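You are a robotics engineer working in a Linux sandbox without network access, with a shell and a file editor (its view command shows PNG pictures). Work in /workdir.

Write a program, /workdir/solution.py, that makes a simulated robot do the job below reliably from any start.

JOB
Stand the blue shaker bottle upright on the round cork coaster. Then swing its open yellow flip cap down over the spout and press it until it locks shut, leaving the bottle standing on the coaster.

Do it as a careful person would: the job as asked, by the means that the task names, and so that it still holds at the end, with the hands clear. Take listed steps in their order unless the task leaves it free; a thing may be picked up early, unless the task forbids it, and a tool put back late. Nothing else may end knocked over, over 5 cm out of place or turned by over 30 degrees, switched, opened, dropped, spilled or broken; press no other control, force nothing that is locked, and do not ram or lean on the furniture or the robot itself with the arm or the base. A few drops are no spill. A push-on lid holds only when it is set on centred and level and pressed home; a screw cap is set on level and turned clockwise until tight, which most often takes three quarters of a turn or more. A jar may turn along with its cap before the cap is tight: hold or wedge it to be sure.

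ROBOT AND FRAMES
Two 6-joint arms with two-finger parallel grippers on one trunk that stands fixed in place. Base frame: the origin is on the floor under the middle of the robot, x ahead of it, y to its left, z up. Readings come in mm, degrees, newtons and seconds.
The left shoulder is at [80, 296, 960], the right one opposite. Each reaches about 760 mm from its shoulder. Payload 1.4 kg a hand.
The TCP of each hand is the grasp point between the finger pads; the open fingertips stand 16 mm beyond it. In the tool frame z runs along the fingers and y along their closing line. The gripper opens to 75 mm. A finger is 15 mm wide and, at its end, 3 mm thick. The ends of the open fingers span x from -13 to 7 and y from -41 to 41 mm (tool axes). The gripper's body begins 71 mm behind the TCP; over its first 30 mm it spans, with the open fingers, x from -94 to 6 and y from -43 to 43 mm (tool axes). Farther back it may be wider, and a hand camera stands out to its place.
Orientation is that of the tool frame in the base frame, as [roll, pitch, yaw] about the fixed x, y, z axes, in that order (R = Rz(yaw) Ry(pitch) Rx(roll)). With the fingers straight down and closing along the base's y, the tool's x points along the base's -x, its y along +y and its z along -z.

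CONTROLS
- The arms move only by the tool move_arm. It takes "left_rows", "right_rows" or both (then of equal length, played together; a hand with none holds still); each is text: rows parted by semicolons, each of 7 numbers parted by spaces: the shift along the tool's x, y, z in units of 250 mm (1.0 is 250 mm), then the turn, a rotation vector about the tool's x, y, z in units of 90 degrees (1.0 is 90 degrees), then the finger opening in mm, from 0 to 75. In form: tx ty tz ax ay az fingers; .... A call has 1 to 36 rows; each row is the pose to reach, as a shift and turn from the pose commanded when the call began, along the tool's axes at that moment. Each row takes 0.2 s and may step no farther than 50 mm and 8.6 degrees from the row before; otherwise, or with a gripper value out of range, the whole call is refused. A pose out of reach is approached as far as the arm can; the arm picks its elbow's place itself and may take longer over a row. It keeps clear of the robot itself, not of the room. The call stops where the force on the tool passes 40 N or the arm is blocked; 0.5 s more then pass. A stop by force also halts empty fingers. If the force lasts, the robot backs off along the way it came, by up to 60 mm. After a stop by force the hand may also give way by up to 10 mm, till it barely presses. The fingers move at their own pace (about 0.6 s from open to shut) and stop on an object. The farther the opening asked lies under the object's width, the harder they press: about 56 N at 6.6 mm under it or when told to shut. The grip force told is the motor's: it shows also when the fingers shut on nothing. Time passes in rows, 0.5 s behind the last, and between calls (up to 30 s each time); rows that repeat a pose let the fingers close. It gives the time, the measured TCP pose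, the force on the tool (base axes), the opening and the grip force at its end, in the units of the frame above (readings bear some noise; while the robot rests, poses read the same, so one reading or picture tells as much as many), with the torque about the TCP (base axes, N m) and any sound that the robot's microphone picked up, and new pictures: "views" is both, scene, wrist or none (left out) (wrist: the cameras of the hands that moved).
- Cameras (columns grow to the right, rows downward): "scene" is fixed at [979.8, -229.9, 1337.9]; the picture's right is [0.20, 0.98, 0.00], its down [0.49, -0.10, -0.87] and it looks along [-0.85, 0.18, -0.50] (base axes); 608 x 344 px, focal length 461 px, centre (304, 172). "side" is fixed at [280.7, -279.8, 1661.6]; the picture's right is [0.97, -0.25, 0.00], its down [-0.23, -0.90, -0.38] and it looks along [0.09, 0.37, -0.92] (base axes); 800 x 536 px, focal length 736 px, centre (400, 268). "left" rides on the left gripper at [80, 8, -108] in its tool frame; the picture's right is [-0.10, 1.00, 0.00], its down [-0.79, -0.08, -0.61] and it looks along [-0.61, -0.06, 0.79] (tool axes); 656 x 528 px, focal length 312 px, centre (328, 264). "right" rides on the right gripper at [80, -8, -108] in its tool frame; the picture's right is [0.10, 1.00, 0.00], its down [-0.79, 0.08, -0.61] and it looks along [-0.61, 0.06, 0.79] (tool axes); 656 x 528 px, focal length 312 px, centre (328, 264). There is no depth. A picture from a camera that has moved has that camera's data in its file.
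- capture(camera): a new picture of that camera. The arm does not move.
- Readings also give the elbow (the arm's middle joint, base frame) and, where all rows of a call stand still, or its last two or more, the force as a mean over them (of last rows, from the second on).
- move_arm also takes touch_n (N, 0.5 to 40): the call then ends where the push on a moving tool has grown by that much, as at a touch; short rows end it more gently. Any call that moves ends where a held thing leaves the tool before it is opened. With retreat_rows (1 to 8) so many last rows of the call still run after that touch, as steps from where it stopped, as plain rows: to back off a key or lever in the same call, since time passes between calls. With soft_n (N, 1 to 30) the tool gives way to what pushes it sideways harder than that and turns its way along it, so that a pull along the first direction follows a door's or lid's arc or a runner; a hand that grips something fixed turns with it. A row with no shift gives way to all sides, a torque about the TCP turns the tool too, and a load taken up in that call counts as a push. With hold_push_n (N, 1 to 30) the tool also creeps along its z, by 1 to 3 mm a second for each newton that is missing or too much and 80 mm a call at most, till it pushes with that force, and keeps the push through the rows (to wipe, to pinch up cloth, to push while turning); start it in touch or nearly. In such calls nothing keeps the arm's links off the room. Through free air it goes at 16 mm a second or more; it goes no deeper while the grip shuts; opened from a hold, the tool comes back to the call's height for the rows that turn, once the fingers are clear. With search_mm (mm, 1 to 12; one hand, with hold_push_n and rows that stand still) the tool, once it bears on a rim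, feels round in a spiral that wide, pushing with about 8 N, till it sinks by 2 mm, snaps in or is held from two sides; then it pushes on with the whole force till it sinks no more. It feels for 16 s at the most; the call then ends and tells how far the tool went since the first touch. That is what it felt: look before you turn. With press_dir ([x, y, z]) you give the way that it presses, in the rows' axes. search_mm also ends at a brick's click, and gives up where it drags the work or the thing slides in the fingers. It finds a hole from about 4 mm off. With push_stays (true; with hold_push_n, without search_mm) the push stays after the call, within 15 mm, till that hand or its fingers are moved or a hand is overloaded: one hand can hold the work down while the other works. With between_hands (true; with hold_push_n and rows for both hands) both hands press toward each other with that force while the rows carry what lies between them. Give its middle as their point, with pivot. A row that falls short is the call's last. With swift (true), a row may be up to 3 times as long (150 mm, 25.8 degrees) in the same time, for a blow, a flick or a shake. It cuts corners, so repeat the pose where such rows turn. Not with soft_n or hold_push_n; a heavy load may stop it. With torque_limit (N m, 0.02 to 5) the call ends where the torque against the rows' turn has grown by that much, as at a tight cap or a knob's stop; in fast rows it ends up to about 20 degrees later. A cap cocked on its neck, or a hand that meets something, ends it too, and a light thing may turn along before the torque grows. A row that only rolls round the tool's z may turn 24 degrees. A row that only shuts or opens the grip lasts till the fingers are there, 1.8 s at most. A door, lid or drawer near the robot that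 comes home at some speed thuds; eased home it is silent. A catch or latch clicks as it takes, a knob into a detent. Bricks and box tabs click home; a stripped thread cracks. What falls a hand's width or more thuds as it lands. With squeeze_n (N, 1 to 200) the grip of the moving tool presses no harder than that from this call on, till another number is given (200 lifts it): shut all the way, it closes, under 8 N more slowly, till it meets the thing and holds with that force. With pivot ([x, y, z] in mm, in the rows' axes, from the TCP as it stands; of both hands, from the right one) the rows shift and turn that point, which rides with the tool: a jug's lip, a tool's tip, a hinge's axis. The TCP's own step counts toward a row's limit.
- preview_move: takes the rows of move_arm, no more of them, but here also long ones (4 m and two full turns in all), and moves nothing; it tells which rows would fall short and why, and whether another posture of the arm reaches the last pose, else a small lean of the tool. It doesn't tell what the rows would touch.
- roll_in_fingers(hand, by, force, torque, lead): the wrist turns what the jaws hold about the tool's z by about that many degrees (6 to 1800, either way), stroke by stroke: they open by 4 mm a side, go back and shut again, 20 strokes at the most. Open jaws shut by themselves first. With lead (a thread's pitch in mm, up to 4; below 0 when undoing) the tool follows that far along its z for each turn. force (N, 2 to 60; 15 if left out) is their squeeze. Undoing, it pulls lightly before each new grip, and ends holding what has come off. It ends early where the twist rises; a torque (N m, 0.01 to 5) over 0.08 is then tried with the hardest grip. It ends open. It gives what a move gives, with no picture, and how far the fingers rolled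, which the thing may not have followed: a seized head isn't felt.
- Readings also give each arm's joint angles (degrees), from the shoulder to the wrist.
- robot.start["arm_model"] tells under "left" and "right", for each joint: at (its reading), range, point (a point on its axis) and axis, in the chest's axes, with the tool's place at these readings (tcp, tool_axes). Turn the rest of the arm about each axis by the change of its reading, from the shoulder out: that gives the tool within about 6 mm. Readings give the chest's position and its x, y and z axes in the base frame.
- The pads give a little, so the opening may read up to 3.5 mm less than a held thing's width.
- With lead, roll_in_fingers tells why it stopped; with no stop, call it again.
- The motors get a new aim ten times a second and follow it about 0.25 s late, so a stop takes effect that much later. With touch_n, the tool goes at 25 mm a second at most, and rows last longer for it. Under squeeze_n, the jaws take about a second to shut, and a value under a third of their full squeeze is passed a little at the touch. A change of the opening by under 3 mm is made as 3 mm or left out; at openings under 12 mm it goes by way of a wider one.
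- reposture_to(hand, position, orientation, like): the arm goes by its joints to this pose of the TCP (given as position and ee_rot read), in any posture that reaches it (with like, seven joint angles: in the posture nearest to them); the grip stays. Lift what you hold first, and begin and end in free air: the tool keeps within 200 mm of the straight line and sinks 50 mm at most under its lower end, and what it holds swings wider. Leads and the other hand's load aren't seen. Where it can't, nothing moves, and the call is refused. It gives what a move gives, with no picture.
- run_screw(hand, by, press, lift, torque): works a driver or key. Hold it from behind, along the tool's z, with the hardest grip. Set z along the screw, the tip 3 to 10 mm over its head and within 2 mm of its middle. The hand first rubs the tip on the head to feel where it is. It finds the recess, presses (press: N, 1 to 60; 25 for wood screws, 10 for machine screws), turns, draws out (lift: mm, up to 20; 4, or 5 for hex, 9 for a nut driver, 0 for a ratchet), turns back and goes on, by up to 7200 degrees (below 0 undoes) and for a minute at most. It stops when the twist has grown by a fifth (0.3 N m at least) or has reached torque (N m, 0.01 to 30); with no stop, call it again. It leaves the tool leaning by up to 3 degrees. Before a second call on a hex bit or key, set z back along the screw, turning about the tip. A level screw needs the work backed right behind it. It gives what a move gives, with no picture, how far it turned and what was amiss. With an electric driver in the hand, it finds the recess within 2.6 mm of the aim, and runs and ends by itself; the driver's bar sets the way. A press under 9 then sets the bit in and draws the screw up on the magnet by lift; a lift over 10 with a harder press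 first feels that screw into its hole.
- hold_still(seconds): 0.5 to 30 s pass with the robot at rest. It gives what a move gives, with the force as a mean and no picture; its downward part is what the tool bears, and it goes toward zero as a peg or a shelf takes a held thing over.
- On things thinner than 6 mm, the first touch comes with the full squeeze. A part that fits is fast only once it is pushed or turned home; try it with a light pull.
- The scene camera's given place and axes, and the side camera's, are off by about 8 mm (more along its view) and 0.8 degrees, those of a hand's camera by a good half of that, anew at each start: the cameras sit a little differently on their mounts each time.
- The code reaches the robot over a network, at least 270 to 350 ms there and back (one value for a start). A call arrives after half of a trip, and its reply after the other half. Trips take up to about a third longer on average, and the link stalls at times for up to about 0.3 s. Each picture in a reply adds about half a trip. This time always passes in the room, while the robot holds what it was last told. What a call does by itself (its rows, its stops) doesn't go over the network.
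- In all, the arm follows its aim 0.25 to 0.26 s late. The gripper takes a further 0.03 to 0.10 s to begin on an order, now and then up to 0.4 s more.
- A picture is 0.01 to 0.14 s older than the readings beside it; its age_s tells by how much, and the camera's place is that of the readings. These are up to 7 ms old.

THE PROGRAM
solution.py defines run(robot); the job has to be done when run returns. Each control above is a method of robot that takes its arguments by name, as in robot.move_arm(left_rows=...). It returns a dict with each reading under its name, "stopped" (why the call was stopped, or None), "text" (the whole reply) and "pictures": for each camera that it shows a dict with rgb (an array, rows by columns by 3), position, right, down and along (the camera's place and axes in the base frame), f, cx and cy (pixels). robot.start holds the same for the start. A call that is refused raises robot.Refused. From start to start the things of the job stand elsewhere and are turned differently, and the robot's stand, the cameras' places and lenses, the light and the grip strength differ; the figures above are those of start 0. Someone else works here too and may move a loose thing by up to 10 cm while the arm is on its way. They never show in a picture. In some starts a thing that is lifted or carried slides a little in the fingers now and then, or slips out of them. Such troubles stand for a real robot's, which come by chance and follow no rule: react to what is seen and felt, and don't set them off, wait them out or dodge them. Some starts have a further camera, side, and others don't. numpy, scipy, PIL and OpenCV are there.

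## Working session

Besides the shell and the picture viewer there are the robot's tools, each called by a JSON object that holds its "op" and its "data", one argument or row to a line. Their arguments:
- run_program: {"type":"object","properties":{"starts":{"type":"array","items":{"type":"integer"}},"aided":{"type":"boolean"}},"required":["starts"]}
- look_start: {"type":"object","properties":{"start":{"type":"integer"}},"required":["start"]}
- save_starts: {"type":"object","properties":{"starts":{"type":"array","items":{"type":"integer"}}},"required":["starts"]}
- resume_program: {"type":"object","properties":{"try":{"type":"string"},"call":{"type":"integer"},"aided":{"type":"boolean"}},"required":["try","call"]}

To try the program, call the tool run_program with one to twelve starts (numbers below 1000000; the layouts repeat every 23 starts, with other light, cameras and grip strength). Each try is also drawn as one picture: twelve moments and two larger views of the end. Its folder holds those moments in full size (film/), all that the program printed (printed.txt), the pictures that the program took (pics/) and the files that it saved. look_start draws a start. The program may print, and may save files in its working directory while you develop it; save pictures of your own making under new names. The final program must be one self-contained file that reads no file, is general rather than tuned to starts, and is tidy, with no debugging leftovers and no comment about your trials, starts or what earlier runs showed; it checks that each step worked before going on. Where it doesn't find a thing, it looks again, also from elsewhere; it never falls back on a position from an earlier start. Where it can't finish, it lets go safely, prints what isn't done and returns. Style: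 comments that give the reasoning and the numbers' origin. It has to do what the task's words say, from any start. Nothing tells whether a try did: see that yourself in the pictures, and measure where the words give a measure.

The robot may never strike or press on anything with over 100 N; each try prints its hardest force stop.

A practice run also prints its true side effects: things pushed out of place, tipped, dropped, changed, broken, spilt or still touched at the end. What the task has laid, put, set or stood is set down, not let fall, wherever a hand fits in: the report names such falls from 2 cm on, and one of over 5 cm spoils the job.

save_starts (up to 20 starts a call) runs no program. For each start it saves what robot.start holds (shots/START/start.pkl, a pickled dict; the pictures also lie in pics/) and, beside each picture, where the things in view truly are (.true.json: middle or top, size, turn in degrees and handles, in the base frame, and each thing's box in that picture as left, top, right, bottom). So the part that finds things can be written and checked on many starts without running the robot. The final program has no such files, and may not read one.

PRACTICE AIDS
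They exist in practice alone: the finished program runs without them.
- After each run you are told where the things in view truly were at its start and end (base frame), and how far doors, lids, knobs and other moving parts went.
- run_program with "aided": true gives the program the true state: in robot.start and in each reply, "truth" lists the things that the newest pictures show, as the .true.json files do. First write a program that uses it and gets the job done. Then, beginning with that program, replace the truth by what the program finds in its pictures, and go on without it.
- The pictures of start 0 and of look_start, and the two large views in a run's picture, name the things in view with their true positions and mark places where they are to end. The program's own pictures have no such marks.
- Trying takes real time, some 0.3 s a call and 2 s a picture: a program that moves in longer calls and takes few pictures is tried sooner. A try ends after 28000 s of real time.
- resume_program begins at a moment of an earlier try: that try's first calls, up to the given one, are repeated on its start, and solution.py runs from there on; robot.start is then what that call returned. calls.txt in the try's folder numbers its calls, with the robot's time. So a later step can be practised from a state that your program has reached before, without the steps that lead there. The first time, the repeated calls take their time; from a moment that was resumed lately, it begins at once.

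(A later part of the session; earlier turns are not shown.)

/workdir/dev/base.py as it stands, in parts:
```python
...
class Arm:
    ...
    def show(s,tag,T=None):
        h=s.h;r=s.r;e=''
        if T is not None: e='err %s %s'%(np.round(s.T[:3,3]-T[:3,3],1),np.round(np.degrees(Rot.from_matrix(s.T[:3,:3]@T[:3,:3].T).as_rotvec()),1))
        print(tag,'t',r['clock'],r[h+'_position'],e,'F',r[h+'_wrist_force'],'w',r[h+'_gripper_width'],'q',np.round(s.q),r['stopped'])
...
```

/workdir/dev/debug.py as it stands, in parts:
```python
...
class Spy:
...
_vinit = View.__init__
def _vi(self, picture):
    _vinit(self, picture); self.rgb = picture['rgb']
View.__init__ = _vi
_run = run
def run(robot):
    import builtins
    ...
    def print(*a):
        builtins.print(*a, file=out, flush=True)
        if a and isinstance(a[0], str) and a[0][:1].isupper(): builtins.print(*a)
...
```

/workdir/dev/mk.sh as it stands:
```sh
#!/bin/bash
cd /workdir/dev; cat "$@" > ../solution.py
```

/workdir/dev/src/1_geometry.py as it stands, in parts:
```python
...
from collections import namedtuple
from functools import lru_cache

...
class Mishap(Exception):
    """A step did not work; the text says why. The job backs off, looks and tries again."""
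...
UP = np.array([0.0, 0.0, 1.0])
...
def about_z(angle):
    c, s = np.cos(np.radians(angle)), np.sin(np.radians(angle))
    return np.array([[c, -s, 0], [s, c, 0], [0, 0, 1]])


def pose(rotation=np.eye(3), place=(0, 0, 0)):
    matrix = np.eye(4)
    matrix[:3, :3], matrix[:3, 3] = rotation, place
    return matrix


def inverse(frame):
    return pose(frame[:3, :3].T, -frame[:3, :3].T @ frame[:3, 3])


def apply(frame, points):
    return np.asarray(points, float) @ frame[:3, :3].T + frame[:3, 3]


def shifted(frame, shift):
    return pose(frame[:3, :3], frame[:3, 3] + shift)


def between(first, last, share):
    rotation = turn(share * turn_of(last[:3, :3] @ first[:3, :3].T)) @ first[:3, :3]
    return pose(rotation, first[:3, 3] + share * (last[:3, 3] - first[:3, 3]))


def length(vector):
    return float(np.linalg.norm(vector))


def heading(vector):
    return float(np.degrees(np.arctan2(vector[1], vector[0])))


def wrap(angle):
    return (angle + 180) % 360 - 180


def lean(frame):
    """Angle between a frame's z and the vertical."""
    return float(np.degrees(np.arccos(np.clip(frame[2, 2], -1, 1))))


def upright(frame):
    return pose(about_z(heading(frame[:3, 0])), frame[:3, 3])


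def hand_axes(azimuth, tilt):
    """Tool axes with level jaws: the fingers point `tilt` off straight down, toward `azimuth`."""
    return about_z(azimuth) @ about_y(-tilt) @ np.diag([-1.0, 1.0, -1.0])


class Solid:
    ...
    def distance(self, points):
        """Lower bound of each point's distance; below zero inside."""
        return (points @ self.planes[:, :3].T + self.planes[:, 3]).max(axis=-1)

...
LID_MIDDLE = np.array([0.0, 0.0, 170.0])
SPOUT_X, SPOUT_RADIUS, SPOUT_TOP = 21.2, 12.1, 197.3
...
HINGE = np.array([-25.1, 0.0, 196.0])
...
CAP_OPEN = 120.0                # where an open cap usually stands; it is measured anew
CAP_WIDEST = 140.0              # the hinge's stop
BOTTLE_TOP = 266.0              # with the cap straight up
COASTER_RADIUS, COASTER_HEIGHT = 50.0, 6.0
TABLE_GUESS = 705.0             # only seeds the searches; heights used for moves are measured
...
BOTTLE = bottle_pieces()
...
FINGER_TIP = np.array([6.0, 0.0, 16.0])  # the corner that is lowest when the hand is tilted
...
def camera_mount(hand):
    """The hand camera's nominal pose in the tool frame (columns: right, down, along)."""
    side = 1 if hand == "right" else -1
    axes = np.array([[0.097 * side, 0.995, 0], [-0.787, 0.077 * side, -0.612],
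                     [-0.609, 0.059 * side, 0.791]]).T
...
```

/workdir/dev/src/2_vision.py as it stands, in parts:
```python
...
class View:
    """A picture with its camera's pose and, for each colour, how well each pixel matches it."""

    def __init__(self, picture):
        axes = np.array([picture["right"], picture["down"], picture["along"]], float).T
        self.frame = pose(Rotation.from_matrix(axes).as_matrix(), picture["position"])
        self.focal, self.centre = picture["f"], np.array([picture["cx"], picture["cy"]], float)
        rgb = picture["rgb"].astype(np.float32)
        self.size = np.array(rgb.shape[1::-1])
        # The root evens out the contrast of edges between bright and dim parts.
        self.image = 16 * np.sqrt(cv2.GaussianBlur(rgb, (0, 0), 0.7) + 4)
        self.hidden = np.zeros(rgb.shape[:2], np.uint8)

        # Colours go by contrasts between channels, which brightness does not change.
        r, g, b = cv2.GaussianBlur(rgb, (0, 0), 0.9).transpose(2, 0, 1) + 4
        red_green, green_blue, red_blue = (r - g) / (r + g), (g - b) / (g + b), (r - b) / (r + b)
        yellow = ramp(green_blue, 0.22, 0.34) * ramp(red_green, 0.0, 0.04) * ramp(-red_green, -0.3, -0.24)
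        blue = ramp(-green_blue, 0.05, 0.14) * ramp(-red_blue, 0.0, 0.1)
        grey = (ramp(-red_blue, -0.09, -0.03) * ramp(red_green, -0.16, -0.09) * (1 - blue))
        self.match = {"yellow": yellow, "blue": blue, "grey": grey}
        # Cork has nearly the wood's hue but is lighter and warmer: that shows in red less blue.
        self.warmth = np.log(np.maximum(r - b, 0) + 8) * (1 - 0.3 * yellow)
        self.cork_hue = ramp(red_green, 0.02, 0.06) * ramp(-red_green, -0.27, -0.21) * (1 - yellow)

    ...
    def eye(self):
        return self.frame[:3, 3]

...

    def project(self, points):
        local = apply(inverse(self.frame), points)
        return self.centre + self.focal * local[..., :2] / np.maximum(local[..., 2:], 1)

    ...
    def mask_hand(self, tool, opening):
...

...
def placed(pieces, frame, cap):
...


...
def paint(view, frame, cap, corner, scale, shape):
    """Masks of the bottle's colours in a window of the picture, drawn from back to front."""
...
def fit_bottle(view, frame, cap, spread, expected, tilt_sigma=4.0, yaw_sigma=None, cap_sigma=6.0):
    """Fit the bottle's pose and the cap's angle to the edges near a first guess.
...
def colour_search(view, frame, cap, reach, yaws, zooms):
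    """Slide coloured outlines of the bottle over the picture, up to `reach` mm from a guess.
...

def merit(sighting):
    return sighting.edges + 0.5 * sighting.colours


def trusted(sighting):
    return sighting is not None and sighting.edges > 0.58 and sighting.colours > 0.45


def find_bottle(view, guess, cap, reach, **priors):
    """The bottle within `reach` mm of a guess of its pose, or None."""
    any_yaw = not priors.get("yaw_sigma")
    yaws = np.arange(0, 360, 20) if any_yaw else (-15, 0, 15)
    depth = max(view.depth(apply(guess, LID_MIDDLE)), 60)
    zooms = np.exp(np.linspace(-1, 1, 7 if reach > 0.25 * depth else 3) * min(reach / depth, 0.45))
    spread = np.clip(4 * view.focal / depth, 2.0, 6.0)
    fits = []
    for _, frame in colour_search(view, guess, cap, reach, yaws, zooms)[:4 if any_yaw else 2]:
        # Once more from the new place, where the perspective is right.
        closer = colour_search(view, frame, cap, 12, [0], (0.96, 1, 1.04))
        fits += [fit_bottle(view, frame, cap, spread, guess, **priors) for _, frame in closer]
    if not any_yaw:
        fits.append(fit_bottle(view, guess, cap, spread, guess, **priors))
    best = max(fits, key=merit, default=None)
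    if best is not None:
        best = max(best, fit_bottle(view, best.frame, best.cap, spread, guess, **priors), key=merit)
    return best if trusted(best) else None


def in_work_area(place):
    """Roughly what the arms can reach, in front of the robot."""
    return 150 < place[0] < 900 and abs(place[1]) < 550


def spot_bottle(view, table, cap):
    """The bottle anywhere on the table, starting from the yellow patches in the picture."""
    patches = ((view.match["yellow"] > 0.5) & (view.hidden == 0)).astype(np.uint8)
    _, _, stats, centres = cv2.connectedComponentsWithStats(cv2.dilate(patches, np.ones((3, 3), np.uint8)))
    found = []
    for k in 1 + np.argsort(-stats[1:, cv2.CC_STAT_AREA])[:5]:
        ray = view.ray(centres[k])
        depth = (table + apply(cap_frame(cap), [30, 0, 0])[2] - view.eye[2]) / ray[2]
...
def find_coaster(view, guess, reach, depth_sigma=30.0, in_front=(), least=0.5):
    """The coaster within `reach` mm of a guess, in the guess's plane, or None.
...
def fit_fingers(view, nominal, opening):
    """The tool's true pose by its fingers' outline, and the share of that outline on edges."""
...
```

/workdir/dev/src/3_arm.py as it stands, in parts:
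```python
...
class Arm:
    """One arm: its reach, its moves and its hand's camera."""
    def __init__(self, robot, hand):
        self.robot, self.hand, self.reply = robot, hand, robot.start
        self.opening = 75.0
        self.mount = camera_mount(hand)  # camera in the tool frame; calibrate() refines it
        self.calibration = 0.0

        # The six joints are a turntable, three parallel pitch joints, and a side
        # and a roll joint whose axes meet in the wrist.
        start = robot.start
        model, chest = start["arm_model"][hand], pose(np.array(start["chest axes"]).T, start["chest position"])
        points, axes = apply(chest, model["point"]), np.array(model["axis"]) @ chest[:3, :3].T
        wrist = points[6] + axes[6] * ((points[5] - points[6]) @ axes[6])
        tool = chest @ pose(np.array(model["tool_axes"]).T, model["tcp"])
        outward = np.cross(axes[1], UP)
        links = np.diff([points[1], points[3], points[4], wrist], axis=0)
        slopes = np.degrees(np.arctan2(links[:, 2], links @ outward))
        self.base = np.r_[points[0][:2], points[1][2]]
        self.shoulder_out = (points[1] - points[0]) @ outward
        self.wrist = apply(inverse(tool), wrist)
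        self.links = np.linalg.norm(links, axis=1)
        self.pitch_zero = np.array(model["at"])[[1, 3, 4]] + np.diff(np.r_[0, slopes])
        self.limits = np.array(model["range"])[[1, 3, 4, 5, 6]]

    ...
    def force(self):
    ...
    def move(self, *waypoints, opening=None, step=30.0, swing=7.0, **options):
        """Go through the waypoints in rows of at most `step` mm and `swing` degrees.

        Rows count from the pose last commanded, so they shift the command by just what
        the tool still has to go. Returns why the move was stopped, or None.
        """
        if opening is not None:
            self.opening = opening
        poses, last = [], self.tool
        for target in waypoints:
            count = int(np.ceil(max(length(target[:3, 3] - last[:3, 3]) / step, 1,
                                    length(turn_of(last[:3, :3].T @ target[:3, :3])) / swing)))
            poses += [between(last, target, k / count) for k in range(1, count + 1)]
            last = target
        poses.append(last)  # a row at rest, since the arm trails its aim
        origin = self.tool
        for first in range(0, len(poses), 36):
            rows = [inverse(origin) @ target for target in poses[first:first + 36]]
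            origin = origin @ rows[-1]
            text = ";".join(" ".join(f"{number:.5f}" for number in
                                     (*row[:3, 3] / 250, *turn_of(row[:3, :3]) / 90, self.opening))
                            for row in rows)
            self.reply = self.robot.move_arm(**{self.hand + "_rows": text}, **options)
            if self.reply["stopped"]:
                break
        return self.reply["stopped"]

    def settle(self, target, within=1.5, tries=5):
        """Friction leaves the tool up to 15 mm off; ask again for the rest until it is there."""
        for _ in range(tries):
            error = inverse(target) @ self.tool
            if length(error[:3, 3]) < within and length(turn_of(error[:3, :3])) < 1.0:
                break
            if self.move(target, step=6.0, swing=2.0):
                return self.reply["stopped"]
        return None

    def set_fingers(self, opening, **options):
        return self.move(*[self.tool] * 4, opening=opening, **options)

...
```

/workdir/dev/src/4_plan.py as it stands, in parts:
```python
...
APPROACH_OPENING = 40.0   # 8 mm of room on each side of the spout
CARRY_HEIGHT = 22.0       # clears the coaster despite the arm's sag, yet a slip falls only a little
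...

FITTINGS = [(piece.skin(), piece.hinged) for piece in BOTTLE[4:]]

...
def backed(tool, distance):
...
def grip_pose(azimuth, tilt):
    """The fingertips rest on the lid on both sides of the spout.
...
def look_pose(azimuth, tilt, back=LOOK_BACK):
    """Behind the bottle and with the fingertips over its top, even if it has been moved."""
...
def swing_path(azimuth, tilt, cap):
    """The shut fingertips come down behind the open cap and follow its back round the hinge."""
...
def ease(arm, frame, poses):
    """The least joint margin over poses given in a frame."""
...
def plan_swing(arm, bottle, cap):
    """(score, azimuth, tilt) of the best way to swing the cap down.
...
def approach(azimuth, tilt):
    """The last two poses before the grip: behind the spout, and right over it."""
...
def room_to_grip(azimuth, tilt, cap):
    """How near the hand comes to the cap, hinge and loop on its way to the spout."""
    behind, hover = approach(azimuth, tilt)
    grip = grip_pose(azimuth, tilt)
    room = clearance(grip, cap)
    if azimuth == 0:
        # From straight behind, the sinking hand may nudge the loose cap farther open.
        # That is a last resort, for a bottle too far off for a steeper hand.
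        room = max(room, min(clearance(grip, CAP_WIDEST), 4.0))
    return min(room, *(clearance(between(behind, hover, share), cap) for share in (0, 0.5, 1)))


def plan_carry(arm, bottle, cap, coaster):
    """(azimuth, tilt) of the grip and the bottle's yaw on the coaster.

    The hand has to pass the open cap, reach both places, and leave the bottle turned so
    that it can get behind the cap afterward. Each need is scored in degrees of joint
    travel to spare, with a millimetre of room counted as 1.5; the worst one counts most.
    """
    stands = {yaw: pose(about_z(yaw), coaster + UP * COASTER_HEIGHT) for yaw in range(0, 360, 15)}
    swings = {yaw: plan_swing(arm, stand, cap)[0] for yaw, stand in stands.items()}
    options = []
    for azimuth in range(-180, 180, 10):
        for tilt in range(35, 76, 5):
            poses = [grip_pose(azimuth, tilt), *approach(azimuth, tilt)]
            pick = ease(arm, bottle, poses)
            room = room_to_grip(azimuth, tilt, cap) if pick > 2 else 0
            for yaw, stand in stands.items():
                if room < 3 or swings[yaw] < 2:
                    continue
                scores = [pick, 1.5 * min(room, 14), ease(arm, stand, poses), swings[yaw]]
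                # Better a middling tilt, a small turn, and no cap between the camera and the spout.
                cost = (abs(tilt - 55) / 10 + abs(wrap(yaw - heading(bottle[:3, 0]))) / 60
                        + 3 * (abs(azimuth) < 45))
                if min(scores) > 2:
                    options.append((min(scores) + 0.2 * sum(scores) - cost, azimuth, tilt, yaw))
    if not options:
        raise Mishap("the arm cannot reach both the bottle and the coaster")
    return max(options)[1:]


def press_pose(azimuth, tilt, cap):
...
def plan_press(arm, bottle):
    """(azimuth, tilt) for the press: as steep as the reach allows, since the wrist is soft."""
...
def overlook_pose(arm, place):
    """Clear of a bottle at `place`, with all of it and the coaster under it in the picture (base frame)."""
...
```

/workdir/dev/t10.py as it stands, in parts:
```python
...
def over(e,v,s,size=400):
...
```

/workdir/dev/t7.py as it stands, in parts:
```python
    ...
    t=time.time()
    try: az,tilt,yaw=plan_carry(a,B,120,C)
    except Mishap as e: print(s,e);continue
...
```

```bash
cd /workdir/dev; cp -r src src_v1; python - <<'E'
p='src/4_plan.py';s=open(p).read()
s=s.replace('''    if azimuth == 0:
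        # From straight behind,''','''    if abs(azimuth) <= 10:
        # From straight behind,''')
s=s.replace('''def plan_carry(arm, bottle, cap, coaster):
    """(azimuth, tilt) of the grip and the bottle's yaw on the coaster.
''','''def plan_carry(arm, bottle, cap, coaster, grips=GRIPS):
    """The best (azimuth, tilt) among the grips, and the bottle's yaw on the coaster.
''')
a=s.index("    for azimuth in range(-180, 180, 10):");b=s.index("    if not options:\n        raise Mishap(\"the arm cannot")
s=s[:a]+'''    for azimuth, tilt in grips:
        poses = [grip_pose(azimuth, tilt), *approach(azimuth, tilt)]
        pick = ease(arm, bottle, poses)
        room = room_to_grip(azimuth, tilt, cap) if pick > 2 else 0
        if room < 3:
            continue
        # Better a middling tilt, a look pose in reach, and no cap between camera and spout.
        cost = abs(tilt - 55) / 10 - ease(arm, bottle, [look_pose(azimuth, tilt)]) / 5 + 3 * (abs(azimuth) < 45)
        for yaw, stand in stands.items():
            scores = [pick, 1.5 * min(room, 14), ease(arm, stand, poses), swings[yaw]]
            turned = abs(wrap(yaw - heading(bottle[:3, 0])))
            if min(scores) > 2:
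                options.append((min(scores) + 0.2 * sum(scores) - cost - turned / 60, (azimuth, tilt), yaw))
'''+s[b:]
s=s.replace("FITTINGS = [","GRIPS = [(azimuth, tilt) for azimuth in range(-180, 180, 10) for tilt in range(35, 76, 5)]\nFITTINGS = [")
open(p,'w').write(s)

p='src/3_arm.py';s=open(p).read()
a=s.index("    def settle(");b=s.index("    def set_fingers")
s=s[:a]+s[b:]
s=s.replace('''        self.opening = 75.0
''','''        self.opening = 75.0
        self.clicked = False             # whether a click was heard during a move
''')
s=s.replace('''            if self.reply["stopped"]:
                break
        return self.reply["stopped"]
''','''            self.clicked |= "click" in str(self.reply.get("heard"))
            if self.reply["stopped"]:
                break
        return self.reply["stopped"]
''')
a=s.index("    def set_fingers");
s=s[:a]+'''    def set_fingers(self, opening):
        self.move(*[self.tool] * 4, opening=opening)

    def calibrate(self):
        """Measure where the camera sits relative to the fingers; keep the best result so far."""
        view = View(self.robot.capture(camera=self.hand)["pictures"][self.hand])
        tool, quality = fit_fingers(view, view.frame @ inverse(camera_mount(self.hand)), self.width)
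        if quality > max(self.calibration, 0.75):
            self.mount, self.calibration = inverse(tool) @ view.frame, quality

    def look(self):
        """A new picture, posed so that the fingers in it lie where the tool is read to be."""
        view = View(self.robot.capture(camera=self.hand)["pictures"][self.hand], aim_error=4.0)
        view.frame = self.tool @ self.mount
        view.mask_hand(self.tool, self.width)
        return view
'''
s=s.replace('''    def calibrate(self):
        """Measure where the camera sits relative to the fingers; keep the best result so far."""
        view = View(self.robot.capture(camera=self.hand)["pictures"][self.hand])
''','''    def calibrate(self, picture):
        """Measure where the camera sits relative to the fingers; keep the best result so far."""
        view = View(picture)
''')
s=s.replace('''        view = View(self.robot.capture(camera=self.hand)["pictures"][self.hand], aim_error=4.0)
''','''        picture = self.robot.capture(camera=self.hand)["pictures"][self.hand]
        if self.calibration < 0.85:
            self.calibrate(picture)
        view = View(picture, aim_error=4.0)
''')
open(p,'w').write(s)

p='src/2_vision.py';s=open(p).read()
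s=s.replace('''    def __init__(self, picture):
''','''    def __init__(self, picture, aim_error=0.8):
        self.aim_error = aim_error  # degrees by which the camera's given axes are off
''')
s=s.replace('''    def project(self, points):
''','''    def doubt(self, point):
        """By how much this camera may misplace a point, in mm."""
        return 8 + np.radians(self.aim_error) * length(point - self.eye)

    def project(self, points):
''')
a=s.index("def merit(");b=s.index("def in_work_area")
s=s[:a]+'''def merit(sighting):
    return sighting.edges + 0.5 * sighting.colours if sighting else 0.0


def sure(sighting):
    """So good a fit that no other guess need be tried."""
    return sighting is not None and sighting.edges > 0.72 and sighting.colours > 0.7


def likeliest_cap(view, frame):
    """The cap's angle at which the model covers the most yellow."""
    votes = (view.match["yellow"] - 0.2) * (view.hidden == 0)
    return max(np.arange(0, CAP_WIDEST + 1, 10), key=lambda cap: votes[
        paint(view, frame, cap, np.zeros(2), 1, votes.shape)["yellow"]].sum())


def find_bottle(view, guess, cap, reach, **priors):
    """The bottle within `reach` mm of a guess of its pose, or None."""
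    any_yaw = not priors.get("yaw_sigma")
    yaws = np.arange(0, 360, 20) if any_yaw else (-15, 0, 15)
    depth = max(view.depth(apply(guess, LID_MIDDLE)), 60)
    zooms = np.exp(np.linspace(-1, 1, 7 if reach > 0.25 * depth else 3) * min(reach / depth, 0.45))
    spread = np.clip(4 * view.focal / depth, 2.0, 6.0)

    def fit(frame, angle):
        return fit_bottle(view, frame, angle, spread, guess, **priors)

    fits = [] if any_yaw else [fit(guess, cap)]
    for _, frame in colour_search(view, guess, cap, reach, yaws, zooms)[:4 if any_yaw else 2]:
        # Once more from the new place, where the perspective is right.
        fits += [fit(frame, cap) for _, frame in colour_search(view, frame, cap, 12, [0], (0.96, 1, 1.04))]
    if not fits:
        return None
    best = max(fits, key=merit)
    best = max(best, fit(best.frame, best.cap), key=merit)
    angle = likeliest_cap(view, best.frame)
    if abs(angle - best.cap) > 12:  # the cap may stand otherwise than was thought
        best = max(best, fit(best.frame, angle), key=merit)
    return best if best.edges > 0.58 and best.colours > 0.45 else None


'''+s[b:]
open(p,'w').write(s)
E
cat > src/5_job.py <<'E'


# ------------------------------------------------------------------- the job

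WORK_MIDDLE = np.array([500.0, 0.0, TABLE_GUESS])
LOOKOUTS = [WORK_MIDDLE + shift for shift in ([100, -250, 40], [100, 0, 40], [-80, 150, 40])]
SAFE_HEIGHT = BOTTLE_TOP + 30
ON_COASTER = 17.0   # the foot may be so far off centre and still stand wholly on the cork
READY_TO_CLOSE = 11.0  # leaves room for the few mm by which closing the cap shifts the bottle
WELL_CENTRED = 6.0  # aimed at before letting go
CAP_DOWN = 25.0     # below this angle the cap lies on the spout and only needs pressing
CAP_SHUT = 8.0      # a locked cap is at 0; pictures tell its angle to about 4 degrees
PRESS_LIMIT = 32.0  # newtons as read, with friction; just under the arm's own stop

# One camera's measurement of a vector, with its sight line and its likely error in mm.
Measure = namedtuple("Measure", "value line error")


def fuse(measures):
    """Weighted mean of measures, less those that disagree with most others.

    A camera is far surer across its sight line than along it.
    """
    def agreeing(one):
        return [other for other in measures if length(other.value - one.value) < 3 * (other.error + one.error)]

    measures = max(map(agreeing, measures), key=lambda group: (len(group), -min(m.error for m in group)))
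    weights = [(np.eye(3) - 0.9 * np.outer(line, line) / (line @ line)) / error ** 2
               for _, line, error in measures]
    return np.linalg.solve(sum(weights), sum(w @ m.value for w, m in zip(weights, measures)))


def place_in(view, sighting):
    place = sighting.frame[:3, 3]
    return Measure(place, place - view.eye, view.doubt(place))


def offset_in(view, bottle, coaster, height, sigma):
    """The level vector from the bottle's foot to the coaster's middle in one view, or None.

    Both are seen by the same camera, so its own error drops out where they are close.
    The foot's height over the table, known to `sigma`, settles the coaster's distance.
    """
    foot, line = bottle.frame[:3, 3], coaster - view.eye
    guess = view.eye + line * (foot[2] - height - view.eye[2]) / line[2]
    found = find_coaster(view, pose(place=guess), 150, sigma, placed(BOTTLE, bottle.frame, bottle.cap), 0.35)
    if not found:
        return None
    offset = (found.frame[:3, 3] - foot) * [1, 1, 0]
    pixel = view.depth(foot) / view.focal
    return Measure(offset, foot - view.eye,
                   pixel / (bottle.edges * min(found.edges, 1)) + np.radians(view.aim_error) * length(offset))


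class Job:
    """What is known of the things, and the steps that work on them."""

    def __init__(self, robot):
        self.robot = robot
        self.arm, self.watcher = Arm(robot, "right"), Arm(robot, "left")
        self.fixed = [name for name in ("scene", "side") if name in robot.start["pictures"]]
        self.bottle, self.cap = None, CAP_OPEN
        self.coaster = None  # middle of its underside
        self.offset = None   # level vector from the bottle's foot to the coaster's middle
        self.in_hand = None  # the bottle in the tool frame, while it is held

    # -------------------------------------------------------------- looking

    def outside_views(self):
        """Pictures from all cameras but the working hand's."""
        views = [View(self.robot.capture(camera=name)["pictures"][name]) for name in self.fixed]
        return views + [self.watcher.look()]

    def bottle_in(self, view):
        """The bottle near where it was last seen, or else anywhere on the table."""
        found = None
        if self.bottle is not None:
            found = find_bottle(view, upright(self.bottle), self.cap, 20 + 1.5 * view.doubt(self.bottle[:3, 3]),
                                tilt_sigma=2 + view.aim_error, yaw_sigma=8)
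        for cap in (CAP_OPEN, 5.0) if self.cap > 60 else (5.0, CAP_OPEN):
            if not sure(found):
                found = max(found, spot_bottle(view, TABLE_GUESS, cap), key=merit)
        return found

    def look_round(self):
        """Find both things afresh in all cameras; tells whether both were seen."""
        bottles, feet, coasters, offsets = [], [], [], []
        for view in self.outside_views() + [self.arm.look()]:
            bottle = self.bottle_in(view)
            coaster = find_coaster(view, pose(place=WORK_MIDDLE), 450, view.doubt(WORK_MIDDLE) / 2,
                                   placed(BOTTLE, bottle.frame, bottle.cap) if bottle else (), 0.4)
            if bottle:
                bottles.append(bottle)
                feet.append(place_in(view, bottle))
            if coaster:
                coasters.append(place_in(view, coaster))
            if bottle and coaster:
                offsets.append(offset_in(view, bottle, coaster.frame[:3, 3], COASTER_HEIGHT, 1))
        if not bottles or not coasters:
            return False
        best = max(bottles, key=merit)
        self.bottle, self.cap = pose(upright(best.frame)[:3, :3], fuse(feet)), best.cap
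        self.coaster = fuse(coasters)
        offsets = [offset for offset in offsets if offset]
        self.offset = (fuse(offsets) if offsets else self.coaster - self.bottle[:3, 3]) * [1, 1, 0]
        return True

    def survey(self):
        """Look for both things, if need be from other places too."""
        if self.look_round():
            return
        for place in LOOKOUTS:
            self.stand_back(place)
            if self.look_round():
                return
        raise Mishap("the upright bottle or the coaster is not to be seen")

    def offset_while_held(self, height, sigma):
        """From the held bottle's foot to the coaster, or None. The hand's camera cannot see that low."""
        offsets = []
        for view in self.outside_views():
            bottle = find_bottle(view, self.bottle, self.cap, 20 + 1.5 * view.doubt(self.bottle[:3, 3]),
                                 tilt_sigma=3 + view.aim_error, yaw_sigma=8)
            offsets.append(bottle and offset_in(view, bottle, self.coaster, height, sigma))
        offsets = [offset for offset in offsets if offset]
        return fuse(offsets) * [1, 1, 0] if offsets else None

    def sight(self, reach=20.0, **priors):
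        """Refit the bottle in the working hand's camera; returns how far it was from the guess."""
        view = self.arm.look()
        found = find_bottle(view, self.bottle, self.cap, reach, yaw_sigma=5, **priors)
        if not sure(found):
            elsewhere = find_bottle(view, self.bottle, self.cap, 130, **priors)
            if merit(elsewhere) > merit(found) + 0.05:
                found = elsewhere
        if not found:
            raise Mishap("the bottle is not where it was")
        moved = length(apply(found.frame, HINGE) - apply(self.bottle, HINGE))
        self.bottle, self.cap = found.frame, found.cap
        return moved

    def confirm(self, **priors):
        # The arm's own error changes by less than this from one look to the next.
        if self.sight(**priors) > 18:
            raise Mishap("the bottle has moved")

    # --------------------------------------------------------------- moving

    def go(self, *tools, **options):
        """Move through poses given in the bottle's frame."""
        stopped = self.arm.move(*[self.bottle @ tool for tool in tools], **options)
        if stopped:
            raise Mishap(f"the arm was stopped: {stopped}")

    def tip_error(self, tool):
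        """From the fingertips to where a pose would have them, in the bottle's frame."""
        return apply(tool, FINGER_TIP) - apply(inverse(self.bottle) @ self.arm.tool, FINGER_TIP)

    def prepare(self):
        """Raise both hands over the bottle's top; the left one then watches from near its shoulder."""
        for arm in (self.arm, self.watcher):
            arm.calibrate(self.robot.start["pictures"][arm.hand])
        self.watcher.move(shifted(self.watcher.tool, [-40, 0, 100]),
                          pose(hand_axes(-50, 30), self.watcher.base + [180, 30, 80]))
        self.arm.move(shifted(self.arm.tool, [-50, -20, 120]))

    def stand_back(self, place):
        self.arm.move(overlook_pose(self.arm, place), opening=75.0, step=20, swing=5)

    # ------------------------------------------------------ onto the coaster

    def move_bottle(self):
        grip, _ = plan_carry(self.arm, self.bottle, self.cap, self.coaster)
        self.go(look_pose(*grip), opening=75.0)
        self.sight(60)
        grip, yaw = plan_carry(self.arm, self.bottle, self.cap, self.coaster)
        self.grasp(*grip)
        self.lift(shifted(self.bottle, UP * CARRY_HEIGHT))
        self.check_hang()
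        for _ in range(3):
            self.carry(yaw)
            offset = self.offset_while_held(CARRY_HEIGHT, 6)
            if offset is None or length(offset) < 45:
                break
            # More than the cameras' error: the coaster lies elsewhere now.
            self.coaster = np.r_[(self.bottle[:3, 3] + offset)[:2], self.coaster[2]]
            _, yaw = plan_carry(self.arm, self.bottle, self.cap, self.coaster, [grip])
        self.set_down(np.zeros(3) if offset is None else offset)
        self.release(*grip)

    def grasp(self, azimuth, tilt):
        """Bring the open fingertips down on the lid round the spout, looking after each step."""
        grip, (behind, hover) = grip_pose(azimuth, tilt), approach(azimuth, tilt)
        self.go(look_pose(azimuth, tilt), behind, opening=APPROACH_OPENING, step=15, swing=4)
        self.confirm()
        for _ in range(5):
            self.go(hover, step=8, swing=2)
            self.confirm()
            if length(self.tip_error(hover)[:2]) < 3.5:
                break
        for _ in range(6):
            self.go(shifted(grip, -UP * 3), step=3, swing=1)
            self.confirm()
            along, across, up = self.tip_error(grip) @ about_z(azimuth)
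            if up > -2 and abs(along) < 2.5 and abs(across) < 4:
                break
        if up < -4 or abs(along) > 5 or abs(across) > 7:
            raise Mishap("the fingers do not get round the spout")
        self.arm.set_fingers(0)
        self.confirm()
        self.in_hand = inverse(self.arm.tool) @ self.bottle
        self.check_hold()

    def holds(self):
        return abs(self.arm.width - (2 * SPOUT_RADIUS - 2)) < 3.5  # the pads give about 2 mm

    def check_hold(self):
        if not self.holds():
            raise Mishap("the spout is not in the fingers")

    def check_hang(self):
        """See how the bottle hangs now, since it may have slid in the fingers."""
        found = find_bottle(self.arm.look(), self.bottle, self.cap, 20, tilt_sigma=6, yaw_sigma=5)
        if found:
            self.bottle = found.frame
            self.in_hand = inverse(self.arm.tool) @ self.bottle

    def lead(self, *frames, **options):
        """Move the held bottle through poses."""
        stopped = self.arm.move(*[frame @ inverse(self.in_hand) for frame in frames], **options)
        self.bottle = self.arm.tool @ self.in_hand
        if stopped:
            raise Mishap(f"the arm was stopped: {stopped}")
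        self.check_hold()

    def lift(self, target):
        """The arm sags under the load, so the rest is asked for until the bottle is up."""
        for _ in range(6):
            self.lead(target, step=5, swing=1.5)
            if self.bottle[2, 3] > target[2, 3] - 4:
                return
        raise Mishap("the bottle does not come up")

    def carry(self, yaw):
        """Over to the coaster at the present height, in stages that each make up for the sag."""
        first = self.bottle
        last = pose(about_z(yaw), [*self.coaster[:2], first[2, 3]])
        stages = int(length(last[:3, 3] - first[:3, 3]) / 70) + 1
        for stage in range(1, stages + 1):
            self.lead(between(first, last, stage / stages), step=8, swing=3)
        self.check_hang()

    def lower(self, target):
        """Lower over a place until the bottle stands: the tool then no longer follows.

        Two stalled steps hand the weight over. Before the tool has begun to sink, friction
        alone can swallow three.
        """
        first, stalls = self.bottle[2, 3], 0
        for _ in range(20):
            before = self.bottle[2, 3]
            self.lead(pose(target[:3, :3], [*target[:2, 3], before - 5]), step=2.5, swing=1)
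            stalls = stalls + 1 if before - self.bottle[2, 3] < 1.2 else 0
            if stalls >= (2 if first - self.bottle[2, 3] > 5 else 5):
                return
        raise Mishap("the bottle does not come to stand")

    def set_down(self, offset):
        """Stand the bottle `offset` from where it hangs; if that is off centre, lift it and correct."""
        for tries_left in (2, 1, 0):
            target = shifted(upright(self.bottle), offset)
            self.lead(target, step=5, swing=1)
            self.lower(target)
            offset = self.offset_while_held(COASTER_HEIGHT, 1) if tries_left else None
            if offset is None or length(offset) < WELL_CENTRED:
                return
            self.lift(shifted(self.bottle, UP * 15))

    def release(self, azimuth, tilt):
        self.arm.set_fingers(APPROACH_OPENING)
        self.in_hand = None
        self.go(shifted(grip_pose(azimuth, tilt), UP * 25), step=5)
        self.go(shifted(approach(azimuth, tilt)[0], UP * 6), look_pose(azimuth, tilt), step=15, swing=4)

    # -------------------------------------------------------------- the cap

    def swing_cap(self):
        """Push the cap over with the shut fingertips until it lies on the spout."""
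        _, azimuth, tilt = plan_swing(self.arm, self.bottle, self.cap)
        self.go(look_pose(azimuth, tilt), opening=0.0)
        self.sight(60)
        path = swing_path(azimuth, tilt, self.cap)
        self.go(path[0], path[1], step=8, swing=3)
        self.confirm()
        self.arm.clicked = False
        for first in range(2, len(path), 3):
            self.go(*path[first:first + 3], step=4)
        self.go(shifted(backed(path[-1], 45), UP * 15), step=8)
        self.cap = 15.0
        self.confirm(cap_sigma=20)
        if self.cap > CAP_DOWN:
            raise Mishap("the cap has not come down")

    def press_cap(self):
        """Press straight down over the spout, step by step, until the catch clicks."""
        azimuth, tilt = plan_press(self.arm, self.bottle)
        contact = press_pose(azimuth, tilt, self.cap)
        clear = shifted(backed(contact, 40), UP * 5)
        self.go(clear, opening=0.0, step=10, swing=4)
        self.sight(40)
        self.go(shifted(contact, UP * 10), step=5)
        self.confirm()
        self.arm.clicked = False
        # The target keeps its place over the table: a pressing arm would creep outward.
        target = self.bottle @ contact
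        for _ in range(30):
            target[2, 3] = self.arm.tool[2, 3] - 5
            if self.arm.move(target, step=2.5, swing=1) or self.arm.clicked or self.arm.force[2] > PRESS_LIMIT:
                break
        # Ease off the same way, so that the bottle is not dragged.
        for _ in range(30):
            target[2, 3] = self.arm.tool[2, 3] + 8
            self.arm.move(target, step=4, swing=1)
            if self.tip_error(contact)[2] < 0:
                break
        self.go(clear, step=10)
        self.cap = 0.0 if self.arm.clicked else self.cap
        self.confirm(cap_sigma=20)

    def locked(self):
        return self.arm.clicked and self.cap < CAP_SHUT

    # ------------------------------------------------------------- the whole

    def let_go(self):
        """Set down what is held and draw the hand out the way it came."""
        if self.in_hand is not None and self.holds():
            with suppress(Mishap):
                self.lower(upright(self.bottle))
            self.arm.set_fingers(APPROACH_OPENING)
        self.in_hand = None
        missing = TABLE_GUESS + SAFE_HEIGHT - self.arm.tool[2, 3]
        if missing > 15:
            raised = shifted(self.arm.tool, UP * 20)
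            out = backed(raised, min(missing, 60))
            self.arm.move(raised, out, pose(out[:3, :3], [*out[:2, 3], TABLE_GUESS + SAFE_HEIGHT]), step=8)

    def left_to_do(self):
        """What the last survey found unfinished."""
        left = []
        if self.offset is None or length(self.offset) > ON_COASTER:
            left.append("the bottle does not stand on the coaster")
        if not self.locked():
            left.append("the cap is not locked")
        return left


def run(robot):
    job = Job(robot)
    job.prepare()
    placings = 0
    for _ in range(10):
        try:
            job.survey()
            if not job.left_to_do():
                print("Done: the bottle stands on the coaster and its cap is locked.")
                return
            if job.cap > CAP_DOWN and length(job.offset) > (READY_TO_CLOSE if placings < 3 else ON_COASTER):
                job.move_bottle()
                placings += 1
            elif job.locked():
                break
            else:
                if job.cap > CAP_DOWN:
                    job.swing_cap()
                if not job.locked():
                    job.press_cap()
        except (Mishap, robot.Refused) as mishap:
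            print("Backing off:", mishap)
            job.let_go()
        if job.bottle is not None:
            job.stand_back(job.bottle[:3, 3])
    print("Not done:", " and ".join(job.left_to_do()))
E
sed -i 's/^from functools import lru_cache/from contextlib import suppress\nfrom functools import lru_cache/' src/1_geometry.py
python - <<'E'
p='/workdir/dev/debug.py';s=open(p).read()
s=s.replace("def _vi(self, picture):\n    _vinit(self, picture);","def _vi(self, picture, **k):\n    _vinit(self, picture, **k);")
s=s.replace("_run = run\n",'''def _trace(owner, name, show):
    inner = getattr(owner, name) if owner else globals()[name]
    def outer(*a, **k):
        if show is None: print('>>', name, *[x for x in a[1:] if not isinstance(x, np.ndarray) or x.ndim == 1])
        r = inner(*a, **k)
        if show: print('  =', name, show(a, r))
        return r
    setattr(owner, name, outer) if owner else globals().__setitem__(name, outer)
for _n in 'grasp lift carry set_down release swing_cap press_cap let_go'.split(): _trace(Job, _n, None)
_trace(Job, 'tip_error', lambda a, r: r)
_trace(Job, 'look_round', lambda a, r: r and '%s %s off %s cap %.0f' % (a[0].bottle[:3, 3], a[0].coaster, a[0].offset, a[0].cap))
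_trace(Job, 'offset_while_held', lambda a, r: r)
_trace(Job, 'check_hang', lambda a, r: '%s lean %.1f' % (apply(a[0].in_hand, [SPOUT_X, 0, SPOUT_TOP]), lean(a[0].bottle)))
_trace(Arm, 'calibrate', lambda a, r: '%s %.2f' % (a[0].hand, a[0].calibration))
_trace(None, 'offset_in', lambda a, r: r and 'f%.0f %s err %.1f' % (a[0].focal, r.value, r.error))
for _n in 'plan_carry plan_press'.split(): _trace(None, _n, lambda a, r: r)
_run = run
''')
open(p,'w').write(s)
p='/workdir/dev/t7.py';s=open(p).read()
s=s.replace("az,tilt,yaw=plan_carry","(az,tilt),yaw=plan_carry")
open(p,'w').write(s)
E
OMP_NUM_THREADS=1 python t7.py | cut -c1-130; ./mk.sh src/[1-5]*.py debug.py; python -m pyflakes ../solution.py 2>/dev/null | head
```

```text
0 [ 491. -150.] [313. -25.] az 110 tilt 55 rel pick -45 place 33 m 25 30 look 20 room 16 swing 20 (45, 50) rel -32 2.4s
1 [616. -98.] [355. -51.] az 0 tilt 45 rel pick -1 place -25 m 28 47 look 61 room 8 swing 20 (45, 50) rel 20 1.4s
2 [ 704. -129.] [371. 120.] az 140 tilt 55 rel pick -24 place 42 m 24 26 look 37 room 17 swing 16 (60, 60) rel -38 1.3s
3 [621. -76.] [400.  54.] az -140 tilt 50 rel pick 41 place -51 m 31 24 look 26 room 18 swing 20 (-45, 50) rel 44 1.6s
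4 [ 564. -136.] [412. 101.] az -110 tilt 55 rel pick 41 place -39 m 29 29 look 24 room 16 swing 20 (-30, 50) rel 41 2.9s
5 [583. -17.] [450. 165.] az 100 tilt 55 rel pick 24 place 35 m 43 27 look 40 room 18 swing 20 (45, 50) rel -20 1.5s
6 [ 576. -165.] [434. 113.] az -90 tilt 55 rel pick -30 place -48 m 37 23 look 32 room 16 swing 20 (0, 50) rel 42 1.4s
7 [517.  22.] [379. -37.] az 120 tilt 55 rel pick -31 place 35 m 38 28 look 32 room 16 swing 20 (45, 50) rel -40 2.2s
8 [ 581. -108.] [568.  39.] az 100 tilt 55 rel pick 41 place 36 m 28 23 look 25 room 18 swing 20 (45, 50) rel -19 1.6s
9 [ 559. -194.] [502. -33.] az 120 tilt 55 rel pick -23 place 44 m 45 25 look 38 room 16 swing 20 (45, 50) rel -31 1.7s
10 [ 654. -122.] [369.  79.] az 120 tilt 55 rel pick 7 place 39 m 46 27 look 59 room 16 swing 20 (45, 50) rel -36 1.9s
11 [ 594. -209.] [482.   6.] az 120 tilt 55 rel pick 4 place 39 m 61 28 look 59 room 16 swing 20 (45, 50) rel -36 2.2s
12 [564. -15.] [330. 159.] az 120 tilt 55 rel pick 30 place 45 m 37 24 look 34 room 16 swing 20 (45, 50) rel -30 1.9s
13 [ 631. -111.] [460. -88.] az -120 tilt 55 rel pick 40 place -28 m 31 36 look 27 room 15 swing 20 (-45, 50) rel 47 2.5s
14 [713. -72.] [507.  35.] az -90 tilt 65 rel pick 7 place -22 m 29 40 look 41 room 16 swing 20 (-30, 50) rel 38 1.3s
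15 [ 608. -153.] [407.  88.] az 10 tilt 40 rel pick -4 place -38 m 29 39 look 53 room 13 swing 20 (45, 50) rel -3 1.7s
16 [639. -78.] [412. -45.] az 130 tilt 55 rel pick 4 place 34 m 48 30 look 63 room 16 swing 20 (45, 50) rel -51 2.0s
17 [ 493. -149.] [363.  84.] az -90 tilt 55 rel pick -38 place -37 m 28 30 look 23 room 16 swing 20 (-15, 50) rel 38 2.3s
18 [564. -34.] [474.  66.] az -120 tilt 55 rel pick 48 place -41 m 24 27 look 21 room 15 swing 20 (-45, 50) rel 34 2.2s
19 [649. -71.] [403. -38.] az -90 tilt 55 rel pick 5 place -7 m 39 45 look 61 room 16 swing 20 (-45, 50) rel 38 2.0s
20 [ 701. -218.] [361. -54.] az -150 tilt 50 rel pick 19 place -54 m 28 21 look 46 room 22 swing 19 (-45, 50) rel 51 2.0s
21 [ 646. -133.] [366. 206.] az 90 tilt 55 rel pick 35 place 31 m 25 36 look 30 room 16 swing 20 (45, 50) rel -14 1.6s
22 [603. -98.] [456. 169.] az 90 tilt 55 rel pick -6 place 25 m 59 32 look 60 room 16 swing 20 (45, 50) rel -20 2.0s
```

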